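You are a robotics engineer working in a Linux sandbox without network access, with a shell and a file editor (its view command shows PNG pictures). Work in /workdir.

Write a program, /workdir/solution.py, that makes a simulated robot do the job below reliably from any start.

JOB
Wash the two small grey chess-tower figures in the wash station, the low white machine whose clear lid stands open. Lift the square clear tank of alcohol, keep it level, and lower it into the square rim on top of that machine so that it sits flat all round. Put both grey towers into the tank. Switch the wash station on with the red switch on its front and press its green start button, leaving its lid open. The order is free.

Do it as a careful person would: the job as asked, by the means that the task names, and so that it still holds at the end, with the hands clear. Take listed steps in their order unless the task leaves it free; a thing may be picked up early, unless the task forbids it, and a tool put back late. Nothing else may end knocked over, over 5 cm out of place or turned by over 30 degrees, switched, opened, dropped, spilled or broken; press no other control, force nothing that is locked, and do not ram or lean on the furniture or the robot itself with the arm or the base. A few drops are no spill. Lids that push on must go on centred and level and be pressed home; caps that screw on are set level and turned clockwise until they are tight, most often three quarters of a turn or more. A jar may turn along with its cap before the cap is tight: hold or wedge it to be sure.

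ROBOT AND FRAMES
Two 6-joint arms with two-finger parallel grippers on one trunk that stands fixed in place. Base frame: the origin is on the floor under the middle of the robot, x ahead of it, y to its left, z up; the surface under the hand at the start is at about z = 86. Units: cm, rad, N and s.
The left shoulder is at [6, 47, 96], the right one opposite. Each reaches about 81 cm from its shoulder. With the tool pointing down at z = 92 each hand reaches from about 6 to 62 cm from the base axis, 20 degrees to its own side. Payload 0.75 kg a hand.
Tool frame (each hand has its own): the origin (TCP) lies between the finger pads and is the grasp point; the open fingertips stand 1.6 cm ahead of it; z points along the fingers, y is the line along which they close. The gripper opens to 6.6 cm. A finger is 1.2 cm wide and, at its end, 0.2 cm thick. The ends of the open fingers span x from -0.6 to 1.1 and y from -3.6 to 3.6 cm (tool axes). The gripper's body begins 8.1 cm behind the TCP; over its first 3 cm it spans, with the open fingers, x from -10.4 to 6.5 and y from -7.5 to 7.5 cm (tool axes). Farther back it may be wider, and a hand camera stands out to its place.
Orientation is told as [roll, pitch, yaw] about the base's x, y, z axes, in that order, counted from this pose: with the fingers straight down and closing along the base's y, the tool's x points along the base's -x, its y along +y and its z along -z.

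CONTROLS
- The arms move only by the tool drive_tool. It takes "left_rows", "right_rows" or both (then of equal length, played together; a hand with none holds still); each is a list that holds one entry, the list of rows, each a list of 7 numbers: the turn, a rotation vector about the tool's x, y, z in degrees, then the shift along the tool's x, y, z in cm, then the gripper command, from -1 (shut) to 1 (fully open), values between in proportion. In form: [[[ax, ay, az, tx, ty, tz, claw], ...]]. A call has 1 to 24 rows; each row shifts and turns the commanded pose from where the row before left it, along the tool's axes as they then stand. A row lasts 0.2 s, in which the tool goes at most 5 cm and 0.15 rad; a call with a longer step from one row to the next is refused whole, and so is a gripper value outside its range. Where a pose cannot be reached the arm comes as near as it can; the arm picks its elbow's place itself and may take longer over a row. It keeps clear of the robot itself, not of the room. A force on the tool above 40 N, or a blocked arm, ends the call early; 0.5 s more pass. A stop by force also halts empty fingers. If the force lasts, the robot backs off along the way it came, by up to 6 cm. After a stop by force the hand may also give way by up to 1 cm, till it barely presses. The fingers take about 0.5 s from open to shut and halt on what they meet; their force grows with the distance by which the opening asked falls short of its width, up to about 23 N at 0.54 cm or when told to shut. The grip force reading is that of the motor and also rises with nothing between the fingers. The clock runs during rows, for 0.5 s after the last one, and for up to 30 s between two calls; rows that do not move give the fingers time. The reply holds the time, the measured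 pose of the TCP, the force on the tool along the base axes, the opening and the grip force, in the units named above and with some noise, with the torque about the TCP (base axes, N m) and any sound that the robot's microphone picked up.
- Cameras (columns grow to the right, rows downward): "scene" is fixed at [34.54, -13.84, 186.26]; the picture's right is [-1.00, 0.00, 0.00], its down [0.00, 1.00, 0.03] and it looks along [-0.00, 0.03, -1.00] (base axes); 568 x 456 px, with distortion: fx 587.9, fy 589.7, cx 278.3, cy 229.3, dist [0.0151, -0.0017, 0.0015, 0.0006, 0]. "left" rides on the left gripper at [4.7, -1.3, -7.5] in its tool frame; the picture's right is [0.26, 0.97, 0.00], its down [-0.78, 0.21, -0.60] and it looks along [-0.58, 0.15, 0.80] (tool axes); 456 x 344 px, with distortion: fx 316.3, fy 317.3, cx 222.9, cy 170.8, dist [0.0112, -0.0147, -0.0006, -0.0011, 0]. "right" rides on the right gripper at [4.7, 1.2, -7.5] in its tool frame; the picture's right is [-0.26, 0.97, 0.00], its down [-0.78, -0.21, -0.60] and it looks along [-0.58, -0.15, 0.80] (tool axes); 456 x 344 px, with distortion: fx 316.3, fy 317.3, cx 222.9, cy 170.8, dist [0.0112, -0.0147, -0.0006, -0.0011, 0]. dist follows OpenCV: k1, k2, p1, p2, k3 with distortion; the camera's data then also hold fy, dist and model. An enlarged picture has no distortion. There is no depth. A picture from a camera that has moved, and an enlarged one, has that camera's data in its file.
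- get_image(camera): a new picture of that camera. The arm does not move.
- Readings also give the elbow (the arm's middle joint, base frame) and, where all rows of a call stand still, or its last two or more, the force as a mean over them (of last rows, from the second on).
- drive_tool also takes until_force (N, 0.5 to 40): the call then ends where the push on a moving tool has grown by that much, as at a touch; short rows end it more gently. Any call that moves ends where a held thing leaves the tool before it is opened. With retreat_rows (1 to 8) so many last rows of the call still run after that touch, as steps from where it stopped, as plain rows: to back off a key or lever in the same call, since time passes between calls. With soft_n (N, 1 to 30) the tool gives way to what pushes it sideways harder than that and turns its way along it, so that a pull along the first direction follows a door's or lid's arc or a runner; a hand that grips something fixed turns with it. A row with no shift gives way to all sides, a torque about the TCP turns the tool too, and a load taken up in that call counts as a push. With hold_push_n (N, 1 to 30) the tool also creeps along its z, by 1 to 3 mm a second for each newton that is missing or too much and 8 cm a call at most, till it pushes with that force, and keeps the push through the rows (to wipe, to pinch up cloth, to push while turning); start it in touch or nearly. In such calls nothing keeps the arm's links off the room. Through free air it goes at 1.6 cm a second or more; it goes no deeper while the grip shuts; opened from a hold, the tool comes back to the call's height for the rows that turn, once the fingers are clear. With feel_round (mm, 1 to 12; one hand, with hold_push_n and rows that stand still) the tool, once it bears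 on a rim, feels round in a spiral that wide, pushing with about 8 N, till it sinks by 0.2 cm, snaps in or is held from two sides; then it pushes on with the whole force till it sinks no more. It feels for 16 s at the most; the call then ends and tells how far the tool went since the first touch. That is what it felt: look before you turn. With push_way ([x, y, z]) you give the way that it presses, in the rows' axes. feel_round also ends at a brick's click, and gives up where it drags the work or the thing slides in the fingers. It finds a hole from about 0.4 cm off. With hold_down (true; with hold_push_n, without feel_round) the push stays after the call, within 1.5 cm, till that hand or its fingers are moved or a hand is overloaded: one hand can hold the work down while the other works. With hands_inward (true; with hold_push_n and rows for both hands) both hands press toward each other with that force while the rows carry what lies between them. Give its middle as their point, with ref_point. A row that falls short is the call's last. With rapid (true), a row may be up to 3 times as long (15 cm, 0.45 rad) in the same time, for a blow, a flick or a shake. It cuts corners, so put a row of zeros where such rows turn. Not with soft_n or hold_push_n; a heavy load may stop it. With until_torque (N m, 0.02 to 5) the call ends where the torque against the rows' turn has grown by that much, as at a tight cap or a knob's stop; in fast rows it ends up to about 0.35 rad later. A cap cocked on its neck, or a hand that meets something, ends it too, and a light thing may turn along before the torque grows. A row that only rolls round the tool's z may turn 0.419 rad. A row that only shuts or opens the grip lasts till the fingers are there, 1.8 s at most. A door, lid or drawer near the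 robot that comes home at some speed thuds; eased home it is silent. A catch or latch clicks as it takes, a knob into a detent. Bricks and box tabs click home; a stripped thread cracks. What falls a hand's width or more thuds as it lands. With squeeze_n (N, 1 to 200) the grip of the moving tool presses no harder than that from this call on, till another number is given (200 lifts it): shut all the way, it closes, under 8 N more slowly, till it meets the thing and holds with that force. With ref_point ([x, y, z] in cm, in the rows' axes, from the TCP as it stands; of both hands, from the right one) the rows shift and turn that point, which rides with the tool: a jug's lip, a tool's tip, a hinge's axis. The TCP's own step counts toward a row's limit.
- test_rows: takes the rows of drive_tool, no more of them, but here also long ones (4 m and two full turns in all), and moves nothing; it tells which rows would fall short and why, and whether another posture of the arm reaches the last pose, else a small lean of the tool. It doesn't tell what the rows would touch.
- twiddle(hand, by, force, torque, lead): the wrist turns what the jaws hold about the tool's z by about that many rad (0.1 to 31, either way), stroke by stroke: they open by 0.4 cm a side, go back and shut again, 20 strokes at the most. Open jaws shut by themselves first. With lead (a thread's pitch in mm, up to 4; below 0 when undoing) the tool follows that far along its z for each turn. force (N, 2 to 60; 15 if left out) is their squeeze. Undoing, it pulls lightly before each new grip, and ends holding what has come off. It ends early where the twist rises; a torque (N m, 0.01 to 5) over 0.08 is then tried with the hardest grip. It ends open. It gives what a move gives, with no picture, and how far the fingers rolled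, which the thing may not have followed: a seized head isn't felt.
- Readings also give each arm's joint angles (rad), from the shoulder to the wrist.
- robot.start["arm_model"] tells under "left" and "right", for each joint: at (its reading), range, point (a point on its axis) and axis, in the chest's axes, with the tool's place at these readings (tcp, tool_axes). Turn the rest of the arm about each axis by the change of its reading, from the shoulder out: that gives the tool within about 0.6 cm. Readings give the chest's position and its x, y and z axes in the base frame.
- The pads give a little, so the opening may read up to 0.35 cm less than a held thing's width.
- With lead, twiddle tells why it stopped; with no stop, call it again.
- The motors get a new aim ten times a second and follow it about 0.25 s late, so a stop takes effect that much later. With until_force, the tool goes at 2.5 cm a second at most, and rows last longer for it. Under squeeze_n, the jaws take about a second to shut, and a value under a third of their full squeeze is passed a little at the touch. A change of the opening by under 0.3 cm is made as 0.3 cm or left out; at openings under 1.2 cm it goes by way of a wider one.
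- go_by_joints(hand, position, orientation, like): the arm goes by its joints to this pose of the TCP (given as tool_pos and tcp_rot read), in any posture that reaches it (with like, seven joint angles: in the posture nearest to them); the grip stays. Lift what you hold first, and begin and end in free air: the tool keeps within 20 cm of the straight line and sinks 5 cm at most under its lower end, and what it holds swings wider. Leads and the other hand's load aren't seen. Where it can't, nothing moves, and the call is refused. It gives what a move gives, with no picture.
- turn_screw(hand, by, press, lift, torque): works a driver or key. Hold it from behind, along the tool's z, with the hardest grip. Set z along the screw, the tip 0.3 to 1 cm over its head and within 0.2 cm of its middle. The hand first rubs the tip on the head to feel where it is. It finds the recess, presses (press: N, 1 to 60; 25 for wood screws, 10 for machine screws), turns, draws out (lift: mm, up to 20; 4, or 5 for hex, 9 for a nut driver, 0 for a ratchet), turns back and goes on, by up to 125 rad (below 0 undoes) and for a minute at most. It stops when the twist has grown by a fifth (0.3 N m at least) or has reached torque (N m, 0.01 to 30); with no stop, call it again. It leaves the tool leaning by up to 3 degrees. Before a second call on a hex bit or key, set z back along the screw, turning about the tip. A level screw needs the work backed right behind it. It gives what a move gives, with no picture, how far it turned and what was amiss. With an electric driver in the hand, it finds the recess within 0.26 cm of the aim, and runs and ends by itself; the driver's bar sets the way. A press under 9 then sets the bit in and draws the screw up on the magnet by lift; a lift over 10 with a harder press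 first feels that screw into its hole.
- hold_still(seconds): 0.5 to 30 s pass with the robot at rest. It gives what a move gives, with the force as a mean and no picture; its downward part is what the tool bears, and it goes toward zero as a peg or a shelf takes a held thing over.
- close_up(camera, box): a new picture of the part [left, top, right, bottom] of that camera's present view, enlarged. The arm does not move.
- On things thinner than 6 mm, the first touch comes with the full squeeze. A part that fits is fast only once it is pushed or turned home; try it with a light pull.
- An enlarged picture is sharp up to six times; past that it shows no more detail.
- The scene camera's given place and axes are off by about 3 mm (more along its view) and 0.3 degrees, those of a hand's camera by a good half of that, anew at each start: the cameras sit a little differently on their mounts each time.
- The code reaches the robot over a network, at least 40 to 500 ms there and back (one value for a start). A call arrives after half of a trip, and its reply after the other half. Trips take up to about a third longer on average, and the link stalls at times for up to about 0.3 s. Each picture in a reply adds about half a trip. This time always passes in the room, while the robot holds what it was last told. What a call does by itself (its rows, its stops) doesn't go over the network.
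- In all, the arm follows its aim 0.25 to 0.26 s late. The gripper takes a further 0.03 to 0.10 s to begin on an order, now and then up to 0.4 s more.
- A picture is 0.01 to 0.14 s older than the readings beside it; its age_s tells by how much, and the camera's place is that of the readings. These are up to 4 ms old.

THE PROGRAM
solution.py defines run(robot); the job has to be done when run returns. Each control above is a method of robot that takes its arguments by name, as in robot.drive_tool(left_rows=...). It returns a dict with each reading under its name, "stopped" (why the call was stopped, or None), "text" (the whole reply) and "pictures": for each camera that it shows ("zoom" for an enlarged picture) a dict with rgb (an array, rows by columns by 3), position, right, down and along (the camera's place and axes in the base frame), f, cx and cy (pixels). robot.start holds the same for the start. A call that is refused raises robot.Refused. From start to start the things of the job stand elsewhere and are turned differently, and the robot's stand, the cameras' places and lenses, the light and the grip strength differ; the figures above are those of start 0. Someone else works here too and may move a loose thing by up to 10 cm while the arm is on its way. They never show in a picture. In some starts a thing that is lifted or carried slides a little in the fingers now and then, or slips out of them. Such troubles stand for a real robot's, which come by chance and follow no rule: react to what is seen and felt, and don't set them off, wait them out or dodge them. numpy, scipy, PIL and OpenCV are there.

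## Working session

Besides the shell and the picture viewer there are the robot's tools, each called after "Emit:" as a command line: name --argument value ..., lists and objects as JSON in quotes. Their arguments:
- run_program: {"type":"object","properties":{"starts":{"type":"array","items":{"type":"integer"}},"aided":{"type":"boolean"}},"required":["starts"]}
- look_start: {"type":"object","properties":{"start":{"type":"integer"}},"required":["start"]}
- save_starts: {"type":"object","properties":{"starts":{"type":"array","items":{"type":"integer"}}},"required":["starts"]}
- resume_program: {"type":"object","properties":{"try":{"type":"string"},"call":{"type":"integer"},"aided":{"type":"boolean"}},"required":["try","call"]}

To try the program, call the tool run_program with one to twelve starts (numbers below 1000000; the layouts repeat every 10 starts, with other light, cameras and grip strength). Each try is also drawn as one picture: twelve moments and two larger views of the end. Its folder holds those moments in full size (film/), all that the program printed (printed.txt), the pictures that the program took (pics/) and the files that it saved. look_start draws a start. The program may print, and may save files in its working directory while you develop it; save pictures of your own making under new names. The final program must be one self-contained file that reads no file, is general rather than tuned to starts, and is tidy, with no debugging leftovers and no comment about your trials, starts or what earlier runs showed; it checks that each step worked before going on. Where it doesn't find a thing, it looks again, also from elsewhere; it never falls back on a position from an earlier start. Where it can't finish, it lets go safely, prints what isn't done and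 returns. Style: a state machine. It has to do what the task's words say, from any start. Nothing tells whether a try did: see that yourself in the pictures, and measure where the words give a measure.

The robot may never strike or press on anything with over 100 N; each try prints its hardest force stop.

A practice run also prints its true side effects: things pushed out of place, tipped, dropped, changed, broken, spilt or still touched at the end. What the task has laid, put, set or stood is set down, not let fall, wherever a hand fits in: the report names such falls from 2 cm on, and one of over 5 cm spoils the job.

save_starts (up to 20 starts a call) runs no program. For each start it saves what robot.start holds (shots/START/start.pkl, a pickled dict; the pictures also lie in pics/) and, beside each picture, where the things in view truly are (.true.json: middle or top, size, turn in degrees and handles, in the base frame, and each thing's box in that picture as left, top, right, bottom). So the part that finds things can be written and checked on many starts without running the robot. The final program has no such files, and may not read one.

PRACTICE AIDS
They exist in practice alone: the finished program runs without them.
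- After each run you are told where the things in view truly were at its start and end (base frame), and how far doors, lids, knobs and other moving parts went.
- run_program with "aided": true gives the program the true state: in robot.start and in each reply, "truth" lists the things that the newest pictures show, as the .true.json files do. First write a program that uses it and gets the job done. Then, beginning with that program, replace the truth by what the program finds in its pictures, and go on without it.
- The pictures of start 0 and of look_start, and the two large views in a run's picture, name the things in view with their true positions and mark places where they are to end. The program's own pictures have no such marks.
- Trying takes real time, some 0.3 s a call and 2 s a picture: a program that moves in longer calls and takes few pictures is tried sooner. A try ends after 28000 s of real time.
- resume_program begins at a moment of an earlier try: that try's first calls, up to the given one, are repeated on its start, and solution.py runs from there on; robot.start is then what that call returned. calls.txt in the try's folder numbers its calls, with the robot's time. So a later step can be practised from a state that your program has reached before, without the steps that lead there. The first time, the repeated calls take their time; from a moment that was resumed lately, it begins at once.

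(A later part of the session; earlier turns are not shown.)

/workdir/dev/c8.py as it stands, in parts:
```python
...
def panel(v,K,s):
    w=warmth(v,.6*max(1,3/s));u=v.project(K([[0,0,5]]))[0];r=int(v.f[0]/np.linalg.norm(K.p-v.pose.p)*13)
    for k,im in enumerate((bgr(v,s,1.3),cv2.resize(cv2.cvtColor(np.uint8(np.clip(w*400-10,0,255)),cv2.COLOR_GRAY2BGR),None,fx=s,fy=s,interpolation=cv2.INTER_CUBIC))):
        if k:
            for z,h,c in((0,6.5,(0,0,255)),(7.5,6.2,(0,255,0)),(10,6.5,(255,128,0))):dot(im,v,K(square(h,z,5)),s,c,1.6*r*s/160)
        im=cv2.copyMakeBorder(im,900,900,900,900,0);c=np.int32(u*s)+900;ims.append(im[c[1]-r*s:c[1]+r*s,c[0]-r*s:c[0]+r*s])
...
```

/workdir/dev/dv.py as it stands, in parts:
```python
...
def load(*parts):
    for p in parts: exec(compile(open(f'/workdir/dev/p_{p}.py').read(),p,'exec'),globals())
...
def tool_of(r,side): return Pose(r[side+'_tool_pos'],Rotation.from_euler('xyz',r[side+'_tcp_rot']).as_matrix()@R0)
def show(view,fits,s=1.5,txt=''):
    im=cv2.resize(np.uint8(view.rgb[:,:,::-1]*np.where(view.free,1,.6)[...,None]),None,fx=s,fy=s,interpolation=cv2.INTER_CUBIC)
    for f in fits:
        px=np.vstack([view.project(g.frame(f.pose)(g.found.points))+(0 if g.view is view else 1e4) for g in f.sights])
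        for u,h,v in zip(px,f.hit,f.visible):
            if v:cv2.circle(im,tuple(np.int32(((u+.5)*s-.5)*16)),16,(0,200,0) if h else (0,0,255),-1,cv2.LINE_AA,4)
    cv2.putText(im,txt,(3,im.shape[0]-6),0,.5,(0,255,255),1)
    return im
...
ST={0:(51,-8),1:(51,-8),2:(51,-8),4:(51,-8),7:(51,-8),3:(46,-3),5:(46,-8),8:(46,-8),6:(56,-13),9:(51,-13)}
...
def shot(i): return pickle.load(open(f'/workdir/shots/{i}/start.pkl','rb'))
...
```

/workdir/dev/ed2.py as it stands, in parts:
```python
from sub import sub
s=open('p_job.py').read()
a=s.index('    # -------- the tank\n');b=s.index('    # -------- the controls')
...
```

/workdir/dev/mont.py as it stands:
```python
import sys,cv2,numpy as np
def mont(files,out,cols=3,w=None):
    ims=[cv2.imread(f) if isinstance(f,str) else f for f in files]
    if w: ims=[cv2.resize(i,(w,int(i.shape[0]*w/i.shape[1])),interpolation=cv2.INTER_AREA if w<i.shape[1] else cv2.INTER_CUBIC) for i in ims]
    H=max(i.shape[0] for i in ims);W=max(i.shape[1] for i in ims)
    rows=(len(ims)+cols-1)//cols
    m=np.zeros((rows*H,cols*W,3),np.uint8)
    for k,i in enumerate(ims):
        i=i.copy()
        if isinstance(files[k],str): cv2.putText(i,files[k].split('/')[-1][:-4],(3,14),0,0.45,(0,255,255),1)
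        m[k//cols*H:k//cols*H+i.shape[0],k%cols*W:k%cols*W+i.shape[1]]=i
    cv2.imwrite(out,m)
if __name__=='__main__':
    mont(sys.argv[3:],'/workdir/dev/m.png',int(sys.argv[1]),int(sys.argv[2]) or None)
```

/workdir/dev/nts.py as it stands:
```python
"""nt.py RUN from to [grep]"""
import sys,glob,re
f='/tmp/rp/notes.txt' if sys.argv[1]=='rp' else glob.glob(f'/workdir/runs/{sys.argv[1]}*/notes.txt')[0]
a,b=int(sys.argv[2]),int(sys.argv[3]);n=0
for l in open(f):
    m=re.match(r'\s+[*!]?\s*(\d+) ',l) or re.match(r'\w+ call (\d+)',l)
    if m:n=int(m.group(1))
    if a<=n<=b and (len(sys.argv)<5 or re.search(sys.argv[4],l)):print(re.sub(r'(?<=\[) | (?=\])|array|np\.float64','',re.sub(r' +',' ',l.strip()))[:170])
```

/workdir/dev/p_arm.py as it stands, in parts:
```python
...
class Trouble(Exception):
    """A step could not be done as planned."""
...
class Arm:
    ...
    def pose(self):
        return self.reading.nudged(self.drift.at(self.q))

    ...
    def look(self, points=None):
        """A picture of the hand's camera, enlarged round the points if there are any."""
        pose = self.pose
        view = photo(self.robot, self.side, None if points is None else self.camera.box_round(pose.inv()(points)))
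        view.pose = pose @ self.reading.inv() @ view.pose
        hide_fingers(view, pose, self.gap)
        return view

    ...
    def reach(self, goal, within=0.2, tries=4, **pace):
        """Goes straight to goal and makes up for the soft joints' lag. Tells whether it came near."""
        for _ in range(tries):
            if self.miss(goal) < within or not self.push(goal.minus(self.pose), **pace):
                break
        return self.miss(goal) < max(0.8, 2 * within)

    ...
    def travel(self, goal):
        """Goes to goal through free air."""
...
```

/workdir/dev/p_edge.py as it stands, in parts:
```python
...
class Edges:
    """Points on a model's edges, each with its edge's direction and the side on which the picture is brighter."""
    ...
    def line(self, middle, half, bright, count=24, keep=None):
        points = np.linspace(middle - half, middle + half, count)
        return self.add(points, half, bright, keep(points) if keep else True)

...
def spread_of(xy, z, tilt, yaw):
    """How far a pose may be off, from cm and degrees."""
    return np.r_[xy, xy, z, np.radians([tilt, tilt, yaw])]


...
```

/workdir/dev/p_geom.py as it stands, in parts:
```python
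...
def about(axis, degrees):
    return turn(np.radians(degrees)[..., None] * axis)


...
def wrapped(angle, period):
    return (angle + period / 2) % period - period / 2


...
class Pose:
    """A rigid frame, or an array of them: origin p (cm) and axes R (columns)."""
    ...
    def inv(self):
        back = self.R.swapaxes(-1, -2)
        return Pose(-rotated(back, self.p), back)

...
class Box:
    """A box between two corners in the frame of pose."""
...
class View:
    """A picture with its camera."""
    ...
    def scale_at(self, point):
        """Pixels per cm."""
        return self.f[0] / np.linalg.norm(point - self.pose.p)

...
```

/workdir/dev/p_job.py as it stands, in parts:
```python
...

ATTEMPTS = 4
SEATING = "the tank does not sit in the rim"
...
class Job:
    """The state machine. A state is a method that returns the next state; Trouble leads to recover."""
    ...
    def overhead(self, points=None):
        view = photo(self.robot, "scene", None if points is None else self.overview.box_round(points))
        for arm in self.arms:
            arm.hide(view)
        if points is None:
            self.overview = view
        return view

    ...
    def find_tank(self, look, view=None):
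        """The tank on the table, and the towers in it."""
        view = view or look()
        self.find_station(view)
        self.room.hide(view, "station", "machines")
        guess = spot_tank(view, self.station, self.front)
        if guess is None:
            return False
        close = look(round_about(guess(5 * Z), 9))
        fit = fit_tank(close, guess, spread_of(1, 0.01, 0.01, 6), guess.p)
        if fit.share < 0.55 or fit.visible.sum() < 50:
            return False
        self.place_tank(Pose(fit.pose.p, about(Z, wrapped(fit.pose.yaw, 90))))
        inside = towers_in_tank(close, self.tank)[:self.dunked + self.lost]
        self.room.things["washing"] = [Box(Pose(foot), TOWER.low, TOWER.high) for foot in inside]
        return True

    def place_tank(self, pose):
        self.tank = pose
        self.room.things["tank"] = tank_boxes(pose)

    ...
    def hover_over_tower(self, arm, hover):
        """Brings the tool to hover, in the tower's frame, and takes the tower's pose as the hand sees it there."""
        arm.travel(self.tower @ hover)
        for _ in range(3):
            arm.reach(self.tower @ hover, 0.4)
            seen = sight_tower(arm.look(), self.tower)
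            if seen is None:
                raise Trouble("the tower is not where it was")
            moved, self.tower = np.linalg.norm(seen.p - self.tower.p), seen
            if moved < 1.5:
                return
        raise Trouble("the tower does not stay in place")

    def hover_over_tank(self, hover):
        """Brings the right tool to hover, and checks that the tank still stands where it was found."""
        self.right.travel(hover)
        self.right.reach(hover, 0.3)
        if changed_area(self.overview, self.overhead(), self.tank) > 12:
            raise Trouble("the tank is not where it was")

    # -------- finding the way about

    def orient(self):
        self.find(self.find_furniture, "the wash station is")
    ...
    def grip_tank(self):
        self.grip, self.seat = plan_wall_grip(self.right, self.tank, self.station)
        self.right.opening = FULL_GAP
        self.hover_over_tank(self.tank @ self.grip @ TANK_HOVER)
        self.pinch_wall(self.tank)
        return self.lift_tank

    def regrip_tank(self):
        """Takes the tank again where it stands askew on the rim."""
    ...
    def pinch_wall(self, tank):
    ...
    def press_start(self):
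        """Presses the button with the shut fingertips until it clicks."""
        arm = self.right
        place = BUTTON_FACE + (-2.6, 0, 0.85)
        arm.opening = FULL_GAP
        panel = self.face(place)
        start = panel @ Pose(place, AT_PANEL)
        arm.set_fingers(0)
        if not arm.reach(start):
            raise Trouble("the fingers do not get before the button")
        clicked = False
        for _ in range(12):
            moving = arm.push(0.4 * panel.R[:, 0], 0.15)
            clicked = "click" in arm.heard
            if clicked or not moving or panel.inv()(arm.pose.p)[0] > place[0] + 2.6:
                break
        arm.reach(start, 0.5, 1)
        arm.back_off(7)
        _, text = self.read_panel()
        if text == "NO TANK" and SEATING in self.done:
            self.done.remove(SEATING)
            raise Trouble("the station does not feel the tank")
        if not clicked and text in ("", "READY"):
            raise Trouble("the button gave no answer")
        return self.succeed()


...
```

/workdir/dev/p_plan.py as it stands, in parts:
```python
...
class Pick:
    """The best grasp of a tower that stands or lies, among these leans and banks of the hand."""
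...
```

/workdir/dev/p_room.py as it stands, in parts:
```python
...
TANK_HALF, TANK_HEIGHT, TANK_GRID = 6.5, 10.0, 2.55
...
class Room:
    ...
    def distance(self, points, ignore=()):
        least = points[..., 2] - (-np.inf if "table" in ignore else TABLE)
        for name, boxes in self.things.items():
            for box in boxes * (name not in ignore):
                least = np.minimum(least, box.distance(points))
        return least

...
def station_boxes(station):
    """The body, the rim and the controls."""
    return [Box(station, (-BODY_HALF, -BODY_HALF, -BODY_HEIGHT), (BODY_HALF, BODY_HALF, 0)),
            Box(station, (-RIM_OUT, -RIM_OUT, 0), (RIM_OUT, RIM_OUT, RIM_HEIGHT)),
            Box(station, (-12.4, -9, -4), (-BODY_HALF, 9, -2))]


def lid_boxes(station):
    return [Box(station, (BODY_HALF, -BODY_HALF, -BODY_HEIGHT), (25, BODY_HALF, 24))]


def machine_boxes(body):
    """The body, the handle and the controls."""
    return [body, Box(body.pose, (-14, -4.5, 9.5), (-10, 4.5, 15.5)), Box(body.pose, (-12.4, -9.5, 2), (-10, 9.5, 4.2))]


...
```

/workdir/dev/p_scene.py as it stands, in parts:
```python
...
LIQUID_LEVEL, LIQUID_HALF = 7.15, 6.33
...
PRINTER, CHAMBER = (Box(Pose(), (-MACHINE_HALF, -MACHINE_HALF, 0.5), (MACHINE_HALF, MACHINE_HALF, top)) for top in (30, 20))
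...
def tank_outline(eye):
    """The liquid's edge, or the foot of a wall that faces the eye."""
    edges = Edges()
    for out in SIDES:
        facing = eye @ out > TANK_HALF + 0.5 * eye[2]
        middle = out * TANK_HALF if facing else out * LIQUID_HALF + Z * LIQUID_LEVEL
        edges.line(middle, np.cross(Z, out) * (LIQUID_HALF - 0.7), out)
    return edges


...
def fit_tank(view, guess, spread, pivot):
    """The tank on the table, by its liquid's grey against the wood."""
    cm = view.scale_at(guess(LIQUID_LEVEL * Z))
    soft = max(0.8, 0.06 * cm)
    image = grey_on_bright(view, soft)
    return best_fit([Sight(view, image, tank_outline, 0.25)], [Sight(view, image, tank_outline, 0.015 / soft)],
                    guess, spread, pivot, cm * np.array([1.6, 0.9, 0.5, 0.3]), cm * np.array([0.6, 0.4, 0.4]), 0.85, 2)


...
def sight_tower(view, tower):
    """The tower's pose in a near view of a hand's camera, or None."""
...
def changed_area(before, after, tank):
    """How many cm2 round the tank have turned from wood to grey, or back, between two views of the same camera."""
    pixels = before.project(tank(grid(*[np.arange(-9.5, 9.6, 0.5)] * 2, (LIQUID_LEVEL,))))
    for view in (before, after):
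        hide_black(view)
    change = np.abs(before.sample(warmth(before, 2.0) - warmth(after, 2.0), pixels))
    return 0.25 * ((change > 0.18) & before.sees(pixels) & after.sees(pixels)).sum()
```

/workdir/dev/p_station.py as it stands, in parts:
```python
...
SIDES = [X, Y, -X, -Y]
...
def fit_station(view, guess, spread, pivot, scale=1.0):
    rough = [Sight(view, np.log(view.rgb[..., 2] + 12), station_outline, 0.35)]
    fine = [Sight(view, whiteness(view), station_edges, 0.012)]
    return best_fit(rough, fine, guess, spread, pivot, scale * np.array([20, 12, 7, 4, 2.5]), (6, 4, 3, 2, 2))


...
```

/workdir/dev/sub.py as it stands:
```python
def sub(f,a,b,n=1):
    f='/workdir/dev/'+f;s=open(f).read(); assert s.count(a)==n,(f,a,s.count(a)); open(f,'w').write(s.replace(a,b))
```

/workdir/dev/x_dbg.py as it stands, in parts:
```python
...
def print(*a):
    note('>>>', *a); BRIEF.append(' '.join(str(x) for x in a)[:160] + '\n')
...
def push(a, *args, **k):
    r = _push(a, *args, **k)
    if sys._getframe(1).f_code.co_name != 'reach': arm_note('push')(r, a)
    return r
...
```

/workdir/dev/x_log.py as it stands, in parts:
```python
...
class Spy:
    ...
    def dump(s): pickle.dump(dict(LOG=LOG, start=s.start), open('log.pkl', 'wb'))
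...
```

```bash
cd /workdir/dev; python nts.py 018_start2 14 104 | grep -v "fit_station\|spots" | cut -c1-210
```

```text
14 r travel at [35.25 -18.52 106.22] lag [-0.2 -0.2 -0.3] F [-10.7, -10.5, -7.3] gap 6.6 slack 13 clear 6.2
drift right [-0.6 0.19 0.33] [2.3 -2. 0.4]
16 r travel at [20.07 -36.1 112.18] lag [0. -0.1 0.2] F [7.6, 5.0, 8.8] gap 6.6 slack 22 clear 6.3
survey_towers call 16 t 43.2
18 fit_tank 0.81/96 at [46.53 -29.13 86.] moved [-0.14 -0.86 -0.] [0. 0. 0.]
in tank []
19 fit_tower 0.93/70 at [36.7 14.32 86.] moved [0.02 0.09 0.] [-0. -0. -0.]
20 fit_tower 0.87/70 at [35.57 -7.04 86.] moved [-0.11 0.23 -0.] [-0. 0. 0.]
21 fit_tower 0.14/70 at [59.13 -31.89 86.] moved [0.95 -1.12 0.] [-0. 0. -0.]
22 fit_tower 0.37/43 at [41.4 -43.12 86.] moved [-0.27 2.15 -0.] [-0. 0. -0.]
23 fit_tower 0.47/43 at [41.43 -43.11 86.] moved [0.26 -1.34 0.] [-0. 0. 0.]
fetch_tower call 23 t 43.2
pick right mark -0.3 lean 0.0 bank 0.0 heading 0
24 r travel at [33.84 -7.2 95.65] lag [-0.1 -0.2 -0.3] F [-12.8, -17.6, -3.7] gap 6.6 slack 7 clear 3.2
24 r reach True at [33.84 -7.2 95.65] miss [0.03 0.16 0.34] lag [-0.1 -0.2 -0.3] F [-12.8, -17.6, -3.7] gap 6.6 slack 7 clear 3.2
* 25 sticky tower figure ([37.2, -14.0, 88.6], 0, 0, None)
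25 fit_tower 0.00/70 at [35.57 -7.04 86.] moved [0. 0. 0.] [0. 0. 0.]
>>> fetch_tower: the tower is not where it was
recover call 25 t 67.3
26 r travel at [19.89 -35.91 112.23] lag [-0.1 0.1 0.2] F [6.5, 7.9, 8.9] gap 6.6 slack 22 clear 6.3
survey_towers call 26 t 72.8
28 fit_tank 0.81/96 at [46.54 -29.13 86.] moved [-0.13 -0.86 -0.] [0. 0. -0.]
in tank []
29 fit_tower 0.93/70 at [36.7 14.32 86.] moved [0.02 0.09 0.] [-0. -0. -0.]
30 fit_tower 0.86/50 at [36.85 -14.39 86.] moved [0.18 0.38 -0.] [-0. 0. -0.]
31 fit_tower 0.17/70 at [58.95 -31.72 86.] moved [0.78 -0.94 0.] [-0. 0. -0.]
32 fit_tower 0.51/39 at [41.6 -43.11 86.] moved [-0.07 2.17 -0.] [0. -0. -0.]
33 fit_tower 0.23/62 at [40.86 -49.57 86.] moved [0.2 1.21 -0.] [-0. 0. -0.]
fetch_tower call 33 t 72.8
pick right mark -4.6 lean 0.0 bank 0.0 heading 0
pick left mark -113.9 lean 40.0 bank 20.0 heading -96
34 r travel at [35.19 -14.55 95.69] lag [0. -0.2 -0.3] F [-12.4, -14.5, -2.7] gap 6.6 slack 12 clear 3.3
34 r reach True at [35.19 -14.55 95.69] miss [-0.05 0.15 0.31] lag [0. -0.2 -0.3] F [-12.4, -14.5, -2.7] gap 6.6 slack 12 clear 3.3
35 fit_tower 0.83/70 at [37.08 -14.25 86.54] moved [0.23 0.14 0.54] [-0.1 -0.1 -0.]
37 r reach True at [37.1 -14.24 90.84] miss [-0.03 -0. 0.2] lag [0. 0.1 -0.2] F [9.4, 9.2, 3.9] gap 5.4 slack 12 clear 0.6
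38 r set_fingers at [37.06 -14.34 90.83] lag [-0. -0. -0.2] F [-3.4, -3.0, -0.2] gap 2.52 slack 12 clear -0.2
39 r push True at [36.97 -14.52 96.07] lag [-0.1 -0.2 -1.] F [-0.1, -0.7, -9.6] gap 2.52 slack 10 clear 1.7
dunk_tower call 39 t 104.6
40 r travel at [44.1 -29.14 103.03] lag [-0.2 -0. -0.3] F [-20.0, -7.7, -9.8] gap 2.52 slack 10 clear 3.5
40 r reach True at [44.1 -29.14 103.03] miss [0.14 0.01 0.32] lag [-0.2 -0. -0.3] F [-20.0, -7.7, -9.8] gap 2.52 slack 10 clear 3.5
* 41 sticky tower figure ([44.3, -29.0, 100.9], 0, 0, None)
changed 0.0
41 r reach True at [44.1 -29.14 103.03] miss [0.14 0.01 0.32] lag [-0.2 -0. -0.3] F [-20.0, -7.7, -9.8] gap 2.52 slack 10 clear 3.5
43 r reach True at [44.33 -29.04 93.31] miss [-0.1 -0.09 0.04] lag [0.1 0.2 -0.1] F [19.1, 6.9, 5.6] gap 2.5 slack 14 clear 2.5
44 r set_fingers at [44.32 -29.02 93.31] lag [0.1 0.2 -0.1] F [-0.5, -0.2, 0.0] gap 3.79 slack 14 clear 2.1
45 r push True at [44.12 -29.08 102.56] lag [0. 0.2 -0.8] F [-0.2, 0.9, -9.9] gap 3.79 slack 10 clear 3.6
survey_towers call 45 t 119.5
46 r travel at [20.07 -36.2 112.22] lag [0. -0.2 0.2] F [8.8, 5.0, 8.1] gap 6.6 slack 22 clear 6.3
* 47 sticky tower figure ([44.5, -28.9, 91.2], 0, 0, None)
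48 fit_tank 0.97/96 at [46.74 -29.21 86.] moved [0.07 -0.94 -0.] [-0. 0. 0.3]
in tank [([-2.5, -0.5])]
49 fit_tower 0.94/70 at [36.7 14.32 86.] moved [0.02 0.09 0.] [-0. -0. -0.]
50 fit_tower 0.17/70 at [58.8 -31.58 86.] moved [0.63 -0.8 0.] [-0. 0. -0.]
51 fit_tower 0.36/39 at [41.53 -43.11 86.] moved [-0.13 2.17 -0.] [0. 0. 0.]
52 fit_tower 0.23/70 at [40.26 -52.56 86.] moved [-0.4 0.21 -0.] [0. 0. -0.]
fetch_tower call 52 t 122.8
pick right mark -136.1 lean 18.0 bank 0.0 heading 60
pick left mark -0.7 lean 20.0 bank 0.0 heading 0
53 l travel at [33.13 14.45 94.6] lag [-0.1 0.1 -0.5] F [-8.2, 10.7, 0.2] gap 6.6 slack 19 clear 2.3
54 l reach True at [33.32 14.29 94.74] miss [-0.1 0.03 0.34] lag [-0. 0.1 -0.8] F [-1.7, -0.8, -6.8] gap 6.6 slack 18 clear 2.4
55 fit_tower 0.73/70 at [36.47 13.97 86.11] moved [-0.23 -0.35 0.11] [0.3 -0. -0.]
57 l reach True at [36.47 13.98 90.52] miss [-0.01 -0.03 0.09] lag [-0.2 0.2 -0.6] F [-9.2, 10.3, -0.1] gap 5.4 slack 18 clear 1.0
58 l set_fingers at [36.67 13.83 90.58] lag [0. 0.1 -0.5] F [-9.1, 12.9, 0.1] gap 2.47 slack 18 clear -0.6
59 l push True at [36.7 13.91 95.91] lag [0. 0.2 -1.2] F [0.6, -0.2, -9.3] gap 2.47 slack 16 clear 2.3
relay_tower call 59 t 154.9
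60 l travel at [32.8 -5.96 93.46] lag [0.1 0.3 -1.] F [-11.7, 23.2, -5.1] gap 2.47 slack 5 clear 3.0
62 l reach True at [32.73 -6.29 93.98] miss [-0.05 0.02 0.52] lag [0.3 0.2 -2.2] F [14.1, -25.9, 2.2] gap 2.47 slack 5 clear 3.4
64 l reach True at [32.59 -6.29 90.71] miss [0.09 0.01 -0.21] lag [0.1 0.1 -1.] F [-3.5, 7.7, 2.8] gap 2.47 slack 7 clear 0.2
65 l set_fingers at [32.62 -6.29 90.71] lag [0.2 0.1 -1.] F [-2.6, 4.8, -1.5] gap 5.38 slack 7 clear 0.2
66 l push True at [32.58 -6.16 95.32] lag [0.1 0.2 -2.3] F [-0.2, 0.2, -9.0] gap 5.38 slack 5 clear 4.7
survey_towers call 66 t 171.5
68 l travel at [19.86 35.8 111.96] lag [-0.1 -0.2 -0.] F [6.2, -7.6, 7.5] gap 6.58 slack 22 clear 6.0
* 69 washed tower figure ([32.9, -6.0, 88.6], 0, 0, None)
70 fit_tank 0.57/96 at [46.61 -25.72 86.] moved [-0.06 2.56 -0.] [-0. 0. -0.5]
in tank [([-2.25, -4.]), ([-3., 0.])]
71 fit_tower 0.90/70 at [32.63 -6.32 86.] moved [-0.05 -0.05 -0.] [-0. 0. 0.]
72 fit_tower 0.14/70 at [59.13 -31.88 86.] moved [0.96 -1.1 0.] [-0. 0. -0.]
73 fit_tower 0.33/43 at [41.68 -44.81 86.] moved [0.01 0.46 -0.] [-0. 0. 0.]
74 fit_tower 0.29/38 at [42.28 -38.03 86.] moved [-0.38 0.24 -0.] [0. -0. 0.]
75 fit_tower 0.45/11 at [53.53 -37.22 86.] moved [0.36 1.06 -0.] [-0. 0. -0.]
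75 fit_tower 0.88/8 at [50.07 -37.45 87.65] moved [-0.7 0.82 -0.] [-0. 0. -10.9]
75 fit_tower 0.80/10 at [55.05 -38.76 87.65] moved [-0.52 -0.49 0.] [0. 0. -15.2]
fetch_tower call 75 t 179.2
pick right mark -0.1 lean 0.0 bank 0.0 heading -20
76 r travel at [31.09 -5.87 95.71] lag [0. -0.1 -0.3] F [-12.4, -19.3, -3.8] gap 6.6 slack 8 clear 3.4
76 r reach True at [31.09 -5.87 95.71] miss [-0.06 0.13 0.29] lag [0. -0.1 -0.3] F [-12.4, -19.3, -3.8] gap 6.6 slack 8 clear 3.4
77 fit_tower 0.81/70 at [33.05 -6.32 86.21] moved [0.43 0. 0.21] [-0.7 0.9 0.]
81 r reach True at [33.06 -6.18 90.8] miss [0.05 -0.09 -0.09] lag [0. -0.2 -0.7] F [-3.1, -5.7, -5.9] gap 5.4 slack 9 clear 0.6
82 r set_fingers at [33.06 -5.96 90.9] lag [0. 0. -0.6] F [0.9, 1.7, -0.2] gap 2.33 slack 9 clear -0.5
83 r push True at [33.01 -6.08 96.09] lag [0. -0. -1.4] F [-1.4, -1.2, -10.3] gap 2.33 slack 7 clear 4.1
dunk_tower call 83 t 218.2
84 r travel at [48.93 -25.6 102.82] lag [-0. 0.1 -0.5] F [-24.2, -11.1, -10.2] gap 2.33 slack 5 clear 3.0
87 r reach True at [48.89 -25.73 103.15] miss [0.02 -0.01 0.19] lag [0.3 0.1 -1.4] F [14.7, 6.9, -1.2] gap 2.33 slack 5 clear 3.2
* 88 washed tower figure ([49.0, -25.6, 101.1], 1, 0, None)
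changed 0.0
88 r reach True at [48.89 -25.73 103.15] miss [0.02 -0.01 0.19] lag [0.3 0.1 -1.4] F [14.7, 6.9, -1.2] gap 2.33 slack 5 clear 3.2
92 r reach True at [49.01 -25.85 93.45] miss [-0.1 0.11 -0.1] lag [0.3 -0.8 0.4] F [-17.0, -15.1, 4.8] gap 2.33 slack 9 clear 1.9
93 r set_fingers at [48.88 -25.45 93.11] lag [0.1 -0.5 0.1] F [-12.8, -11.5, 2.2] gap 3.74 slack 9 clear 1.7
94 r push True at [48.72 -24.88 101.62] lag [0.1 0.2 -1.4] F [-12.9, -6.4, -9.7] gap 3.82 slack 5 clear 3.8
survey_towers call 94 t 239.4
95 r travel at [20.22 -35.87 112.37] lag [0.2 0.1 0.4] F [9.1, 5.5, 8.5] gap 6.6 slack 21 clear 6.3
* 96 wash tank ([47.0, -27.3, 91.0], 0, 180.0, None)
* 96 sticky tower figure ([44.4, -27.2, 91.2], 0, 0, None)
* 96 washed tower figure ([49.1, -24.7, 91.2], 0, 0, None)
97 fit_tank 0.97/96 at [46.72 -27.63 85.99] moved [0.05 -1.36 -0.] [0. 0. -0.1]
in tank [([-2.5, -0.5]), ([2.25, 2.])]
98 fit_tower 0.16/70 at [59.12 -31.93 86.] moved [0.96 -1.15 0.] [-0. 0. -0.]
99 fit_tower 0.52/48 at [41.59 -42.85 86.] moved [-0.08 2.42 -0.] [-0. -0. -0.]
100 fit_tower 0.25/64 at [40.76 -50.07 86.] moved [0.1 0.7 -0.] [0. 0. 0.]
survey_tank call 100 t 243.5
102 fit_tank 0.97/96 at [46.72 -27.63 85.99] moved [0.05 -1.36 -0.] [0. 0. -0.2]
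in tank [([2.25, 2.]), ([-2.25, -0.25])]
103 l travel at [30.99 11.11 105.89] lag [-0. 0.1 -0.8] F [-8.7, 12.5, -7.1] gap 6.58 slack 14 clear 5.9
grip_tank call 103 t 266.2
grip [-6.35 0. 6.5] [-0. -0.5 -0.87] seat yaw 89.98756581517988
```

```bash
cd /workdir/dev; cat fs.py dv.py; python fs.py 018_start2 4 400 18 48 70 97; grep -h "fit_tank 0" ../runs/01[678]_*/notes.txt | awk '{print $3}' | sort | uniq -c | tr '\n' ' '
```

```text
"""fs.py RUN [cols width] [n or word ...]: sheet of a run's fits"""
import sys,pickle,glob,cv2
from mont import mont
f='/tmp/rp/fits.pkl' if sys.argv[1]=='rp' else glob.glob(f'/workdir/runs/{sys.argv[1]}*/fits.pkl')[0]
F=pickle.load(open(f,'rb'));sel=sys.argv[4:]
mont([cv2.imdecode(j,1) for n,t,j in F if not sel or str(n) in sel or t.split()[1] in sel],'/workdir/dev/m.png',int(sys.argv[2]),int(sys.argv[3]))
import sys,pickle,json,glob,time
sys.path.insert(0,'/workdir/dev')
from mont import mont
def load(*parts):
    for p in parts: exec(compile(open(f'/workdir/dev/p_{p}.py').read(),p,'exec'),globals())
import os;load(*[p for p in 'head geom edge station arm room scene tank panel plan'.split() if os.path.exists(f'/workdir/dev/p_{p}.py')])
np.set_printoptions(precision=2,suppress=True,linewidth=200)
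R0=np.diag([-1.,1.,-1.])
def tool_of(r,side): return Pose(r[side+'_tool_pos'],Rotation.from_euler('xyz',r[side+'_tcp_rot']).as_matrix()@R0)
def show(view,fits,s=1.5,txt=''):
    im=cv2.resize(np.uint8(view.rgb[:,:,::-1]*np.where(view.free,1,.6)[...,None]),None,fx=s,fy=s,interpolation=cv2.INTER_CUBIC)
    for f in fits:
        px=np.vstack([view.project(g.frame(f.pose)(g.found.points))+(0 if g.view is view else 1e4) for g in f.sights])
        for u,h,v in zip(px,f.hit,f.visible):
            if v:cv2.circle(im,tuple(np.int32(((u+.5)*s-.5)*16)),16,(0,200,0) if h else (0,0,255),-1,cv2.LINE_AA,4)
    cv2.putText(im,txt,(3,im.shape[0]-6),0,.5,(0,255,255),1)
    return im
def openmask(v,side):
    for poly in ([(0,165),(122,114),(145,145),(100,344),(0,344)],[(318,64),(456,70),(456,344),(450,344),(318,106)]):
        P=np.array(poly)
        if side=='left':P=np.stack([446-P[:,0],P[:,1]],1);P[P[:,0]==446,0]=456
        cv2.fillPoly(v.free,[np.int32(P)],0)
ST={0:(51,-8),1:(51,-8),2:(51,-8),4:(51,-8),7:(51,-8),3:(46,-3),5:(46,-8),8:(46,-8),6:(56,-13),9:(51,-13)}
TW={0:[(32.7,16),(37.3,6.9)],1:[(34.6,5.7),(48.7,15.4)],2:[(35.9,-6.7),(37,14.6)],3:[(30.2,4.6),(41.9,11.9)],4:[(31.9,-3.3),(51.8,8.5)],5:[(32.1,10.8),(50.3,10.4)],6:[(42.4,5.2),(56.3,3.9)],7:[(32,-4.5),(36,14.8)],8:[(28.2,15),(56.3,11.5)],9:[(44.7,10.4),(51.5,2.5)]}
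def shot(i): return pickle.load(open(f'/workdir/shots/{i}/start.pkl','rb'))
def bgr(v,s=1,gain=1): return cv2.resize(np.uint8(np.clip(v.rgb[:,:,::-1]*gain,0,255)),None,fx=s,fy=s,interpolation=cv2.INTER_CUBIC)
def line(im,v,a,b,s=1,col=(0,255,0)):
    u=v.project(np.linspace(a,b,8));cv2.polylines(im,[np.int32(((u+.5)*s-.5)*16)],False,col,1,cv2.LINE_AA,4)
def dot(im,v,p,s=1,col=(0,255,0),r=1.2):
    for u in v.project(np.reshape(p,(-1,3))):cv2.circle(im,tuple(np.int32(((u+.5)*s-.5)*16).tolist()),int(r*16),col,-1,cv2.LINE_AA,4)
def wire(im,v,box,s=1,col=(0,255,0)):
    c=box.corners()
    for i in range(8):
        for k in(1,2,4):
            if not i&k:line(im,v,c[i],c[i|k],s,col)
def logof(run): return pickle.load(open(glob.glob(f'/workdir/runs/{run}*/log.pkl')[0],'rb'))['LOG']
def pics(L,tags=None,cam=None):
    return [l for l in L if l['r'].get('pictures') and (tags is None or l['tag'] in tags) and (cam is None or l['kw'].get('camera') in cam)]
def view_of(l): return View(list(l['r']['pictures'].values())[0])
def sheet(P,cols=4,w=456,gain=1.2):
    ims=[]
    for l in P:
        im=bgr(view_of(l),1,gain);cv2.putText(im,f"{l['n']} {l['tag']}",(3,14),0,.5,(0,255,255),1);ims.append(im)
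    mont(ims,'/workdir/dev/m.png',cols,w)
      1 0.57/96       2 0.75/96       1 0.76/96       1 0.80/96       3 0.81/96       1 0.82/96       2 0.83/96       3 0.84/96       5 0.85/96       2 0.86/96       1 0.88/96       3 0.89/96       7 0.90/96       2 0.91/96       4 0.93/96       1 0.95/96       5 0.97/96       1 0.99/96 
```

View /workdir/dev/m.png

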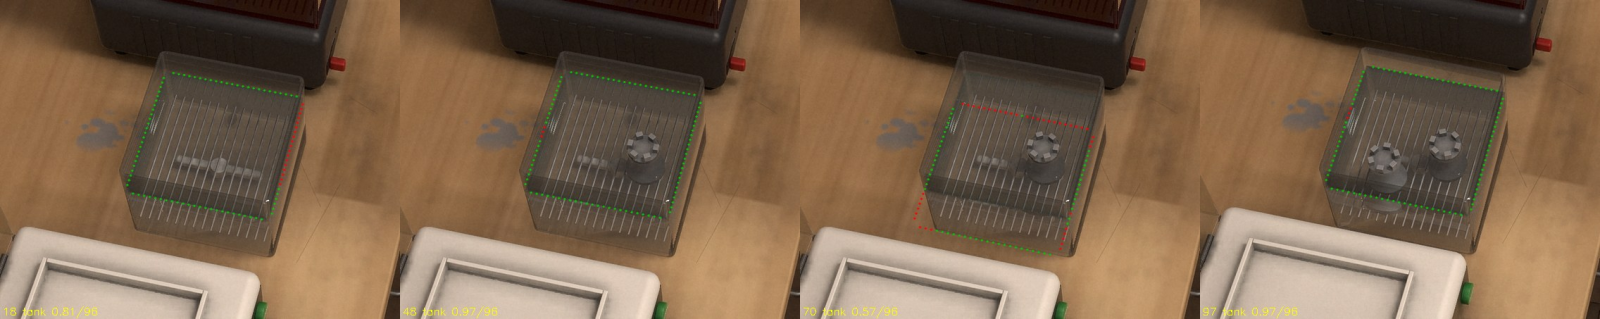

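```bash
cd /workdir/dev; cat > h2.py <<'E'
"""test set of scene zooms of the tank on the table -> tankset.pkl"""
from dv import *
out=[]
for f in sorted(glob.glob('/workdir/runs/01[3-9]_*/log.pkl')+glob.glob('/workdir/runs/02*/log.pkl')):
    D=pickle.load(open(f,'rb'));L=D['LOG'];run=f.split('/')[3]
    T={t['name']:t for t in D['start'].get('truth',[])}
    if not T: continue
    for a,b in zip(L,L[1:]):
        for t in a['r'].get('truth',[]):T[t['name']]=t
        if a['call']=='get_image' and a['kw']['camera']=='scene' and b['call']=='close_up' and b['kw']['camera']=='scene' and a['tag'] in('orient','survey_towers','survey_tank'):
            c=np.array(T['wash tank']['centre'])
            if abs(c[2]-91)>.2: continue
            out.append(dict(run=run,n=b['n'],wide=a['r']['pictures']['scene'],zoom=b['r']['pictures']['zoom'],tank=c-5*Z,yaw=wrapped(T['wash tank']['yaw'],90),station=np.array(T['wash station']['centre'][:2]+[92]),
                towers=[np.array(T[k]['centre']) for k in T if 'tower' in k]))
pickle.dump(out,open('tankset.pkl','wb'));print(len(out),Counter(o['run'] for o in out))
E
python h2.py
cat > h3.py <<'E'
from dv import *
S=pickle.load(open('tankset.pkl','rb'));rng=np.random.default_rng(0);off={};res=[];ims=[]
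t0=time.time()
for o in S:
    if o['run'] not in off:
        g=Pose(o['station']);v=View(o['wide']);off[o['run']]=fit_station(v,g,spread_of(1,.01,.01,4),g.p,v.scale_at(g.p)/20).pose.p-g.p
    v=View(o['zoom']);row=[]
    for k in range(3):
        g=Pose(o['tank']+off[o['run']]+np.r_[rng.uniform(-2,2,2),0],about(Z,o['yaw']+rng.uniform(-7,7)))
        f=fit_tank(v,g,spread_of(1,.01,.01,6),g.p);e=np.linalg.norm((f.pose.p-o['tank']-off[o['run']])[:2]);row.append((e,f.share,abs(wrapped(f.pose.yaw-o['yaw'],90))))
        if e>.7 or f.share<.75:print(o['run'],o['n'],'err %.2f share %.2f'%(e,f.share),'eye',v.pose.p-o['tank']);ims.append(show(v,[f],1,f"{o['run']} {o['n']} {f.share:.2f}"))
    res+=row
res=np.array(res);print(len(res),'err pct',np.percentile(res[:,0],[50,90,99]),'share',np.percentile(res[:,1],[1,10,50]),'yaw',np.percentile(res[:,2],[50,90,99]),time.time()-t0)
if ims:mont(ims[:12],'m.png',4,400)
E
python h3.py
```

```text
106 Counter({'015_start6': 9, '016_start6': 8, '017_start0': 8, '018_start9': 8, '014_start0': 7, '015_start0': 7, '016_start3': 7, '017_start6': 7, '018_start2': 7, '018_start5': 7, '018_start8': 7, '015_start3': 6, '017_start1': 6, '018_start4': 6, '018_start7': 6})
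014_start0 17 err 0.41 share 0.74 eye [-12.46  15.16 100.26]
014_start0 37 err 0.41 share 0.74 eye [-12.46  15.16 100.26]
015_start0 36 err 0.41 share 0.74 eye [-12.46  15.16 100.26]
015_start0 36 err 0.41 share 0.74 eye [-12.46  15.16 100.26]
017_start1 55 err 3.58 share 0.67 eye [  6.9   59.05 105.56]
017_start1 75 err 3.59 share 0.65 eye [  6.9   59.05 105.56]
017_start1 78 err 3.59 share 0.66 eye [  6.9   59.05 105.56]
018_start2 48 err 3.55 share 0.59 eye [-24.33  59.34 108.08]
018_start2 70 err 3.56 share 0.57 eye [-24.33  59.34 108.08]
318 err pct [0.14 0.38 3.56] share [0.66 0.78 0.95] yaw [0.19 0.5  0.71] 85.05696511268616
```

```bash
cd /workdir/dev; python - <<'E'
from sub import sub
sub('p_scene.py','''    """The liquid's edge, or the foot of a wall that faces the eye."""
    edges = Edges()
    for out in SIDES:
        facing = eye @ out > TANK_HALF + 0.5 * eye[2]
        middle = out * TANK_HALF if facing else out * LIQUID_HALF + Z * LIQUID_LEVEL
        edges.line(middle, np.cross(Z, out) * (LIQUID_HALF - 0.7), out)
    return edges
''','''    """The liquid's edges, and the feet of the walls that face the eye."""
    edges = Edges()
    for out in SIDES:
        half, facing = np.cross(Z, out) * (LIQUID_HALF - 0.7), (eye @ out - TANK_HALF) / eye[2]
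        if facing > 0.2:
            edges.line(out * TANK_HALF, half, out)
        if facing < 0.6:
            edges.line(out * LIQUID_HALF + Z * LIQUID_LEVEL, half, out)
    return edges
''')
E
python h3.py
```

```text
014_start0 17 err 0.41 share 0.74 eye [-12.46  15.16 100.26]
014_start0 37 err 0.41 share 0.74 eye [-12.46  15.16 100.26]
015_start0 36 err 0.41 share 0.74 eye [-12.46  15.16 100.26]
015_start0 36 err 0.41 share 0.74 eye [-12.46  15.16 100.26]
018_start2 5 err 0.20 share 0.68 eye [-24.33  59.34 108.08]
018_start2 5 err 0.16 share 0.70 eye [-24.33  59.34 108.08]
018_start2 5 err 0.16 share 0.70 eye [-24.33  59.34 108.08]
018_start2 18 err 0.16 share 0.69 eye [-24.33  59.34 108.08]
018_start2 18 err 0.16 share 0.70 eye [-24.33  59.34 108.08]
018_start2 18 err 0.16 share 0.69 eye [-24.33  59.34 108.08]
018_start2 28 err 0.15 share 0.72 eye [-24.33  59.34 108.08]
018_start2 28 err 0.20 share 0.71 eye [-24.33  59.34 108.08]
018_start2 28 err 0.15 share 0.72 eye [-24.33  59.34 108.08]
318 err pct [0.13 0.37 0.41] share [0.7  0.78 0.94] yaw [0.19 0.49 0.71] 88.00596857070923
```

```bash
cd /workdir/dev; cat > h4.py <<'E'
"""h4.py RUNS: where carried things sit in the tool's frame, call by call"""
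from dv import *
for f in sorted(sum([glob.glob(f'/workdir/runs/{r}*/log.pkl') for r in sys.argv[1:]],[])):
    L=pickle.load(open(f,'rb'))['LOG'];run=f.split('/')[3];seq={}
    for e in L:
        l=e['last']
        for s in('left','right'):
            if not .1<l[s+'_finger_gap']<2.7 or e['call']!='drive_tool':continue
            tool=tool_of(l,s)
            for t in e['r'].get('truth',[]):
                if ('tower' in t['name'] and l[s+'_finger_gap']>1.5) or (t['name']=='wash tank' and l[s+'_finger_gap']<1):
                    p=tool.inv()(np.array(t['centre']))
                    if np.linalg.norm(p)<(5 if 'tower' in t['name'] else 10):seq.setdefault((t['name'][:6],s),[]).append((e['n'],p,t.get('tilt')))
    for k,v in seq.items():
        P=np.array([p for n,p,t in v]);d=np.linalg.norm(np.diff(P,axis=0),axis=1) if len(P)>1 else [0]
        print(run,k,'n',len(v),'range',np.ptp(P,axis=0).round(1),'max step %.1f at %d'%(max(d),v[int(np.argmax(d))][0]),'max tilt',max(t or 0 for n,p,t in v))
E
python h4.py 016 017 018
```

```text
016_start3 ('sticky', 'right') n 4 range [0.2 0.2 0.1] max step 0.2 at 32 max tilt 0
016_start3 ('washed', 'left') n 6 range [0.3 0.3 0.1] max step 0.4 at 49 max tilt 1
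016_start3 ('washed', 'right') n 5 range [0.2 0.3 0.2] max step 0.3 at 64 max tilt 1
016_start3 ('wash t', 'right') n 11 range [0.9 0.4 1.6] max step 1.0 at 95 max tilt 6
016_start6 ('sticky', 'left') n 7 range [0.2 0.2 0.2] max step 0.2 at 25 max tilt 8
016_start6 ('sticky', 'right') n 8 range [0.1 0.3 0.3] max step 0.3 at 44 max tilt 1
016_start6 ('washed', 'left') n 8 range [0.4 0.9 1.5] max step 1.7 at 69 max tilt 7
016_start6 ('washed', 'right') n 4 range [0.1 0.2 0.3] max step 0.3 at 90 max tilt 2
016_start6 ('wash t', 'right') n 63 range [1.4 0.7 1.9] max step 1.1 at 174 max tilt 10
017_start0 ('washed', 'left') n 6 range [0.2 0.2 0.1] max step 0.2 at 27 max tilt 1
017_start0 ('washed', 'right') n 7 range [4.5 0.4 1.7] max step 4.8 at 49 max tilt 1
017_start0 ('sticky', 'left') n 6 range [0.2 0.1 0.2] max step 0.2 at 71 max tilt 1
017_start0 ('sticky', 'right') n 6 range [0.1 0.1 0.6] max step 0.6 at 87 max tilt 1
017_start0 ('wash t', 'right') n 10 range [0.6 0.6 1.6] max step 0.7 at 107 max tilt 7
017_start1 ('sticky', 'right') n 6 range [0.4 0.2 0.1] max step 0.4 at 24 max tilt 1
017_start1 ('washed', 'left') n 7 range [0.9 0.8 0.5] max step 1.1 at 44 max tilt 2
017_start1 ('washed', 'right') n 7 range [0.4 0.8 0.1] max step 0.8 at 64 max tilt 6
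017_start1 ('wash t', 'right') n 12 range [0.7 0.6 1.1] max step 0.7 at 84 max tilt 5
017_start6 ('sticky', 'left') n 7 range [0.2 0.2 0.2] max step 0.2 at 25 max tilt 9
017_start6 ('sticky', 'right') n 8 range [0.1 0.3 0.4] max step 0.3 at 44 max tilt 1
017_start6 ('washed', 'left') n 9 range [0.4 0.8 1.5] max step 1.6 at 67 max tilt 7
017_start6 ('washed', 'right') n 7 range [0.1 0.2 0.3] max step 0.3 at 90 max tilt 1
017_start6 ('wash t', 'right') n 12 range [0.9 0.3 1.7] max step 0.8 at 114 max tilt 5
018_start2 ('sticky', 'right') n 5 range [0.4 0.4 0.1] max step 0.4 at 39 max tilt 1
018_start2 ('washed', 'left') n 7 range [0.4 0.1 0.2] max step 0.3 at 59 max tilt 2
018_start2 ('washed', 'right') n 10 range [0.7 0.2 0.1] max step 0.7 at 83 max tilt 2
018_start2 ('wash t', 'right') n 11 range [0.5 1.2 0.8] max step 0.9 at 114 max tilt 7
018_start4 ('sticky', 'right') n 4 range [0.2 0.2 0. ] max step 0.2 at 27 max tilt 1
018_start4 ('washed', 'left') n 4 range [0.6 0.1 0.5] max step 0.6 at 42 max tilt 11
018_start4 ('washed', 'right') n 7 range [0.3 0.1 0.1] max step 0.2 at 56 max tilt 1
018_start4 ('wash t', 'right') n 11 range [0.3 0.4 1.1] max step 0.9 at 75 max tilt 7
018_start5 ('sticky', 'left') n 8 range [0.5 0.1 0.1] max step 0.5 at 26 max tilt 2
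018_start5 ('sticky', 'right') n 6 range [0.2 0.4 0.2] max step 0.3 at 47 max tilt 2
018_start5 ('washed', 'left') n 7 range [0.1 0.2 0.2] max step 0.2 at 65 max tilt 1
018_start5 ('washed', 'right') n 6 range [0.1 0.4 0.1] max step 0.4 at 85 max tilt 2
018_start5 ('wash t', 'right') n 12 range [0.8 0.8 1.3] max step 1.0 at 104 max tilt 6
018_start7 ('sticky', 'right') n 4 range [0.1 0.  0.1] max step 0.1 at 25 max tilt 1
018_start7 ('washed', 'left') n 6 range [0.2 0.1 0.2] max step 0.2 at 46 max tilt 2
018_start7 ('washed', 'right') n 6 range [0.1 0.1 0.1] max step 0.2 at 66 max tilt 1
018_start7 ('wash t', 'right') n 10 range [1.  0.5 2. ] max step 1.0 at 87 max tilt 7
018_start8 ('sticky', 'left') n 6 range [0.5 0.3 0.2] max step 0.5 at 26 max tilt 2
018_start8 ('sticky', 'right') n 6 range [0.3 0.1 0.2] max step 0.3 at 45 max tilt 1
018_start8 ('washed', 'left') n 7 range [0.4 0.1 0.2] max step 0.4 at 65 max tilt 2
018_start8 ('washed', 'right') n 4 range [0.3 0.1 0.2] max step 0.3 at 84 max tilt 1
018_start8 ('wash t', 'right') n 12 range [0.4 0.3 0.8] max step 0.8 at 101 max tilt 6
018_start9 ('washed', 'left') n 7 range [0.1 0.2 0.1] max step 0.2 at 28 max tilt 1
018_start9 ('washed', 'right') n 7 range [0.2 0.3 0.4] max step 0.5 at 57 max tilt 1
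018_start9 ('sticky', 'left') n 6 range [0.1 0.1 0.1] max step 0.1 at 80 max tilt 2
018_start9 ('sticky', 'right') n 6 range [0.3 0.3 0.8] max step 0.7 at 99 max tilt 2
018_start9 ('wash t', 'right') n 13 range [1.1 0.6 2. ] max step 1.1 at 119 max tilt 6
```

```bash
cd /workdir/dev; python - <<'E'
from sub import sub
sub('p_job.py','''        arm.travel(self.tower @ hover)
        for _ in range(3):
            arm.reach(self.tower @ hover, 0.4)
            seen = sight_tower(arm.look(), self.tower)
            if seen is None:
                raise Trouble("the tower is not where it was")
            moved, self.tower = np.linalg.norm(seen.p - self.tower.p), seen
            if moved < 1.5:
                return
''','''        surveyed = self.tower
        arm.travel(self.tower @ hover)
        for _ in range(3):
            arm.reach(self.tower @ hover, 0.4)
            seen = sight_tower(arm.look(), self.tower)
            if seen is None or np.linalg.norm(seen.p - surveyed.p) > 1.6 + 0.4 * self.failures[self.part]:
                raise Trouble("the tower is not where it was")
            moved, self.tower = np.linalg.norm(seen.p - self.tower.p), seen
            if moved < 0.8:
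                return
''')
sub('p_job.py','''        """Brings the right tool to hover, and checks that the tank still stands where it was found."""
        self.right.travel(hover)
        self.right.reach(hover, 0.3)
        if changed_area(self.overview, self.overhead(), self.tank) > 12:
            raise Trouble("the tank is not where it was")
''','''        self.right.travel(hover)
        self.right.reach(hover, 0.3)
        self.check_tank()

    def check_tank(self):
        if changed_area(self.overview, self.overhead(), self.tank) > 12:
            raise Trouble("the tank is not where it was")
''')
sub('p_job.py','''        self.pinch_wall(self.tank)
        return self.lift_tank
''','''        self.pinch_wall(self.tank)
        self.check_tank()
        return self.lift_tank
''')
sub('p_job.py','''        for _ in range(12):
            moving = arm.push(0.4 * panel.R[:, 0], 0.15)
            clicked = "click" in arm.heard
            if clicked or not moving or panel.inv()(arm.pose.p)[0] > place[0] + 2.6:
                break
''','''        for _ in range(16):
            moving = arm.push(0.3 * panel.R[:, 0], 0.15)
            clicked = "click" in arm.heard
            if clicked and moving:
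                arm.push(0.15 * panel.R[:, 0], 0.15)
            if clicked or not moving or panel.inv()(arm.pose.p)[0] > place[0] + 2.6:
                break
''')
sub('p_job.py','ATTEMPTS = 4','ATTEMPTS = 6')
sub('p_job.py','if fit.share < 0.55 or fit.visible.sum() < 50:\n            return False\n        self.place_tank','if fit.share < 0.62 or fit.visible.sum() < 50:\n            return False\n        self.place_tank')
sub('p_scene.py','cm * np.array([0.6, 0.4, 0.4]), 0.85, 2)','cm * np.array([0.6, 0.4, 0.4]), 0.8, 3)')
E
cat > h5.py <<'E'
"""map of the best pick mark over the table"""
from dv import *
load('job')
class Rb: pass
def setup(i):
    r=Rb();r.start=shot(i);j=Job(r);st=Pose([*ST[i%10],92]);j.station=st;j.front=-20.5
    j.room.things.update(station=station_boxes(st),lid=lid_boxes(st),machines=machine_boxes(Box(st@Pose((-1,38,-6)),CHAMBER.low-.4,CHAMBER.high+.4))+machine_boxes(Box(st@Pose((0,-42.5,-6)),PRINTER.low-.4,PRINTER.high+.4)))
    j.place_tank(st@Pose((-4,-21,-6)));return j
if __name__=='__main__':
  for i in map(int,sys.argv[1:]):
    j=setup(i);print('layout',i,j.station.p)
    ys=np.arange(34,-34,-2.5);print('     '+''.join('%5.0f'%y for y in ys))
    for x in np.arange(16,-21,-2.5):
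        row=''
        for y in ys:
            t=j.station@Pose((x,y,-6))
            if j.room.distance(t(2*Z))<2: row+='    .';continue
            a=Pick(j.right,t,(0,10,18),(0,)).mark
            if a>-1.5: row+='    R';continue
            b=Pick(j.left,t,np.arange(-10,51,10),np.arange(-20,21,10)).mark+2
            row+=' ####' if max(a,b)<-50 else '%4.0f'%max(a,b)+('r' if a>b else 'l')
        print('%5.0f'%x+row)
E
time python h5.py 0
```

```text
Traceback (most recent call last):
  File "/workdir/dev/h5.py", line 11, in <module>
    j=setup(i);print('layout',i,j.station.p)
  File "/workdir/dev/h5.py", line 6, in setup
    r=Rb();r.start=shot(i);j=Job(r);st=Pose([*ST[i%10],92]);j.station=st;j.front=-20.5
                             ^^^
NameError: name 'Job' is not defined

real	0m2.111s
user	0m1.309s
sys	0m0.149s
```

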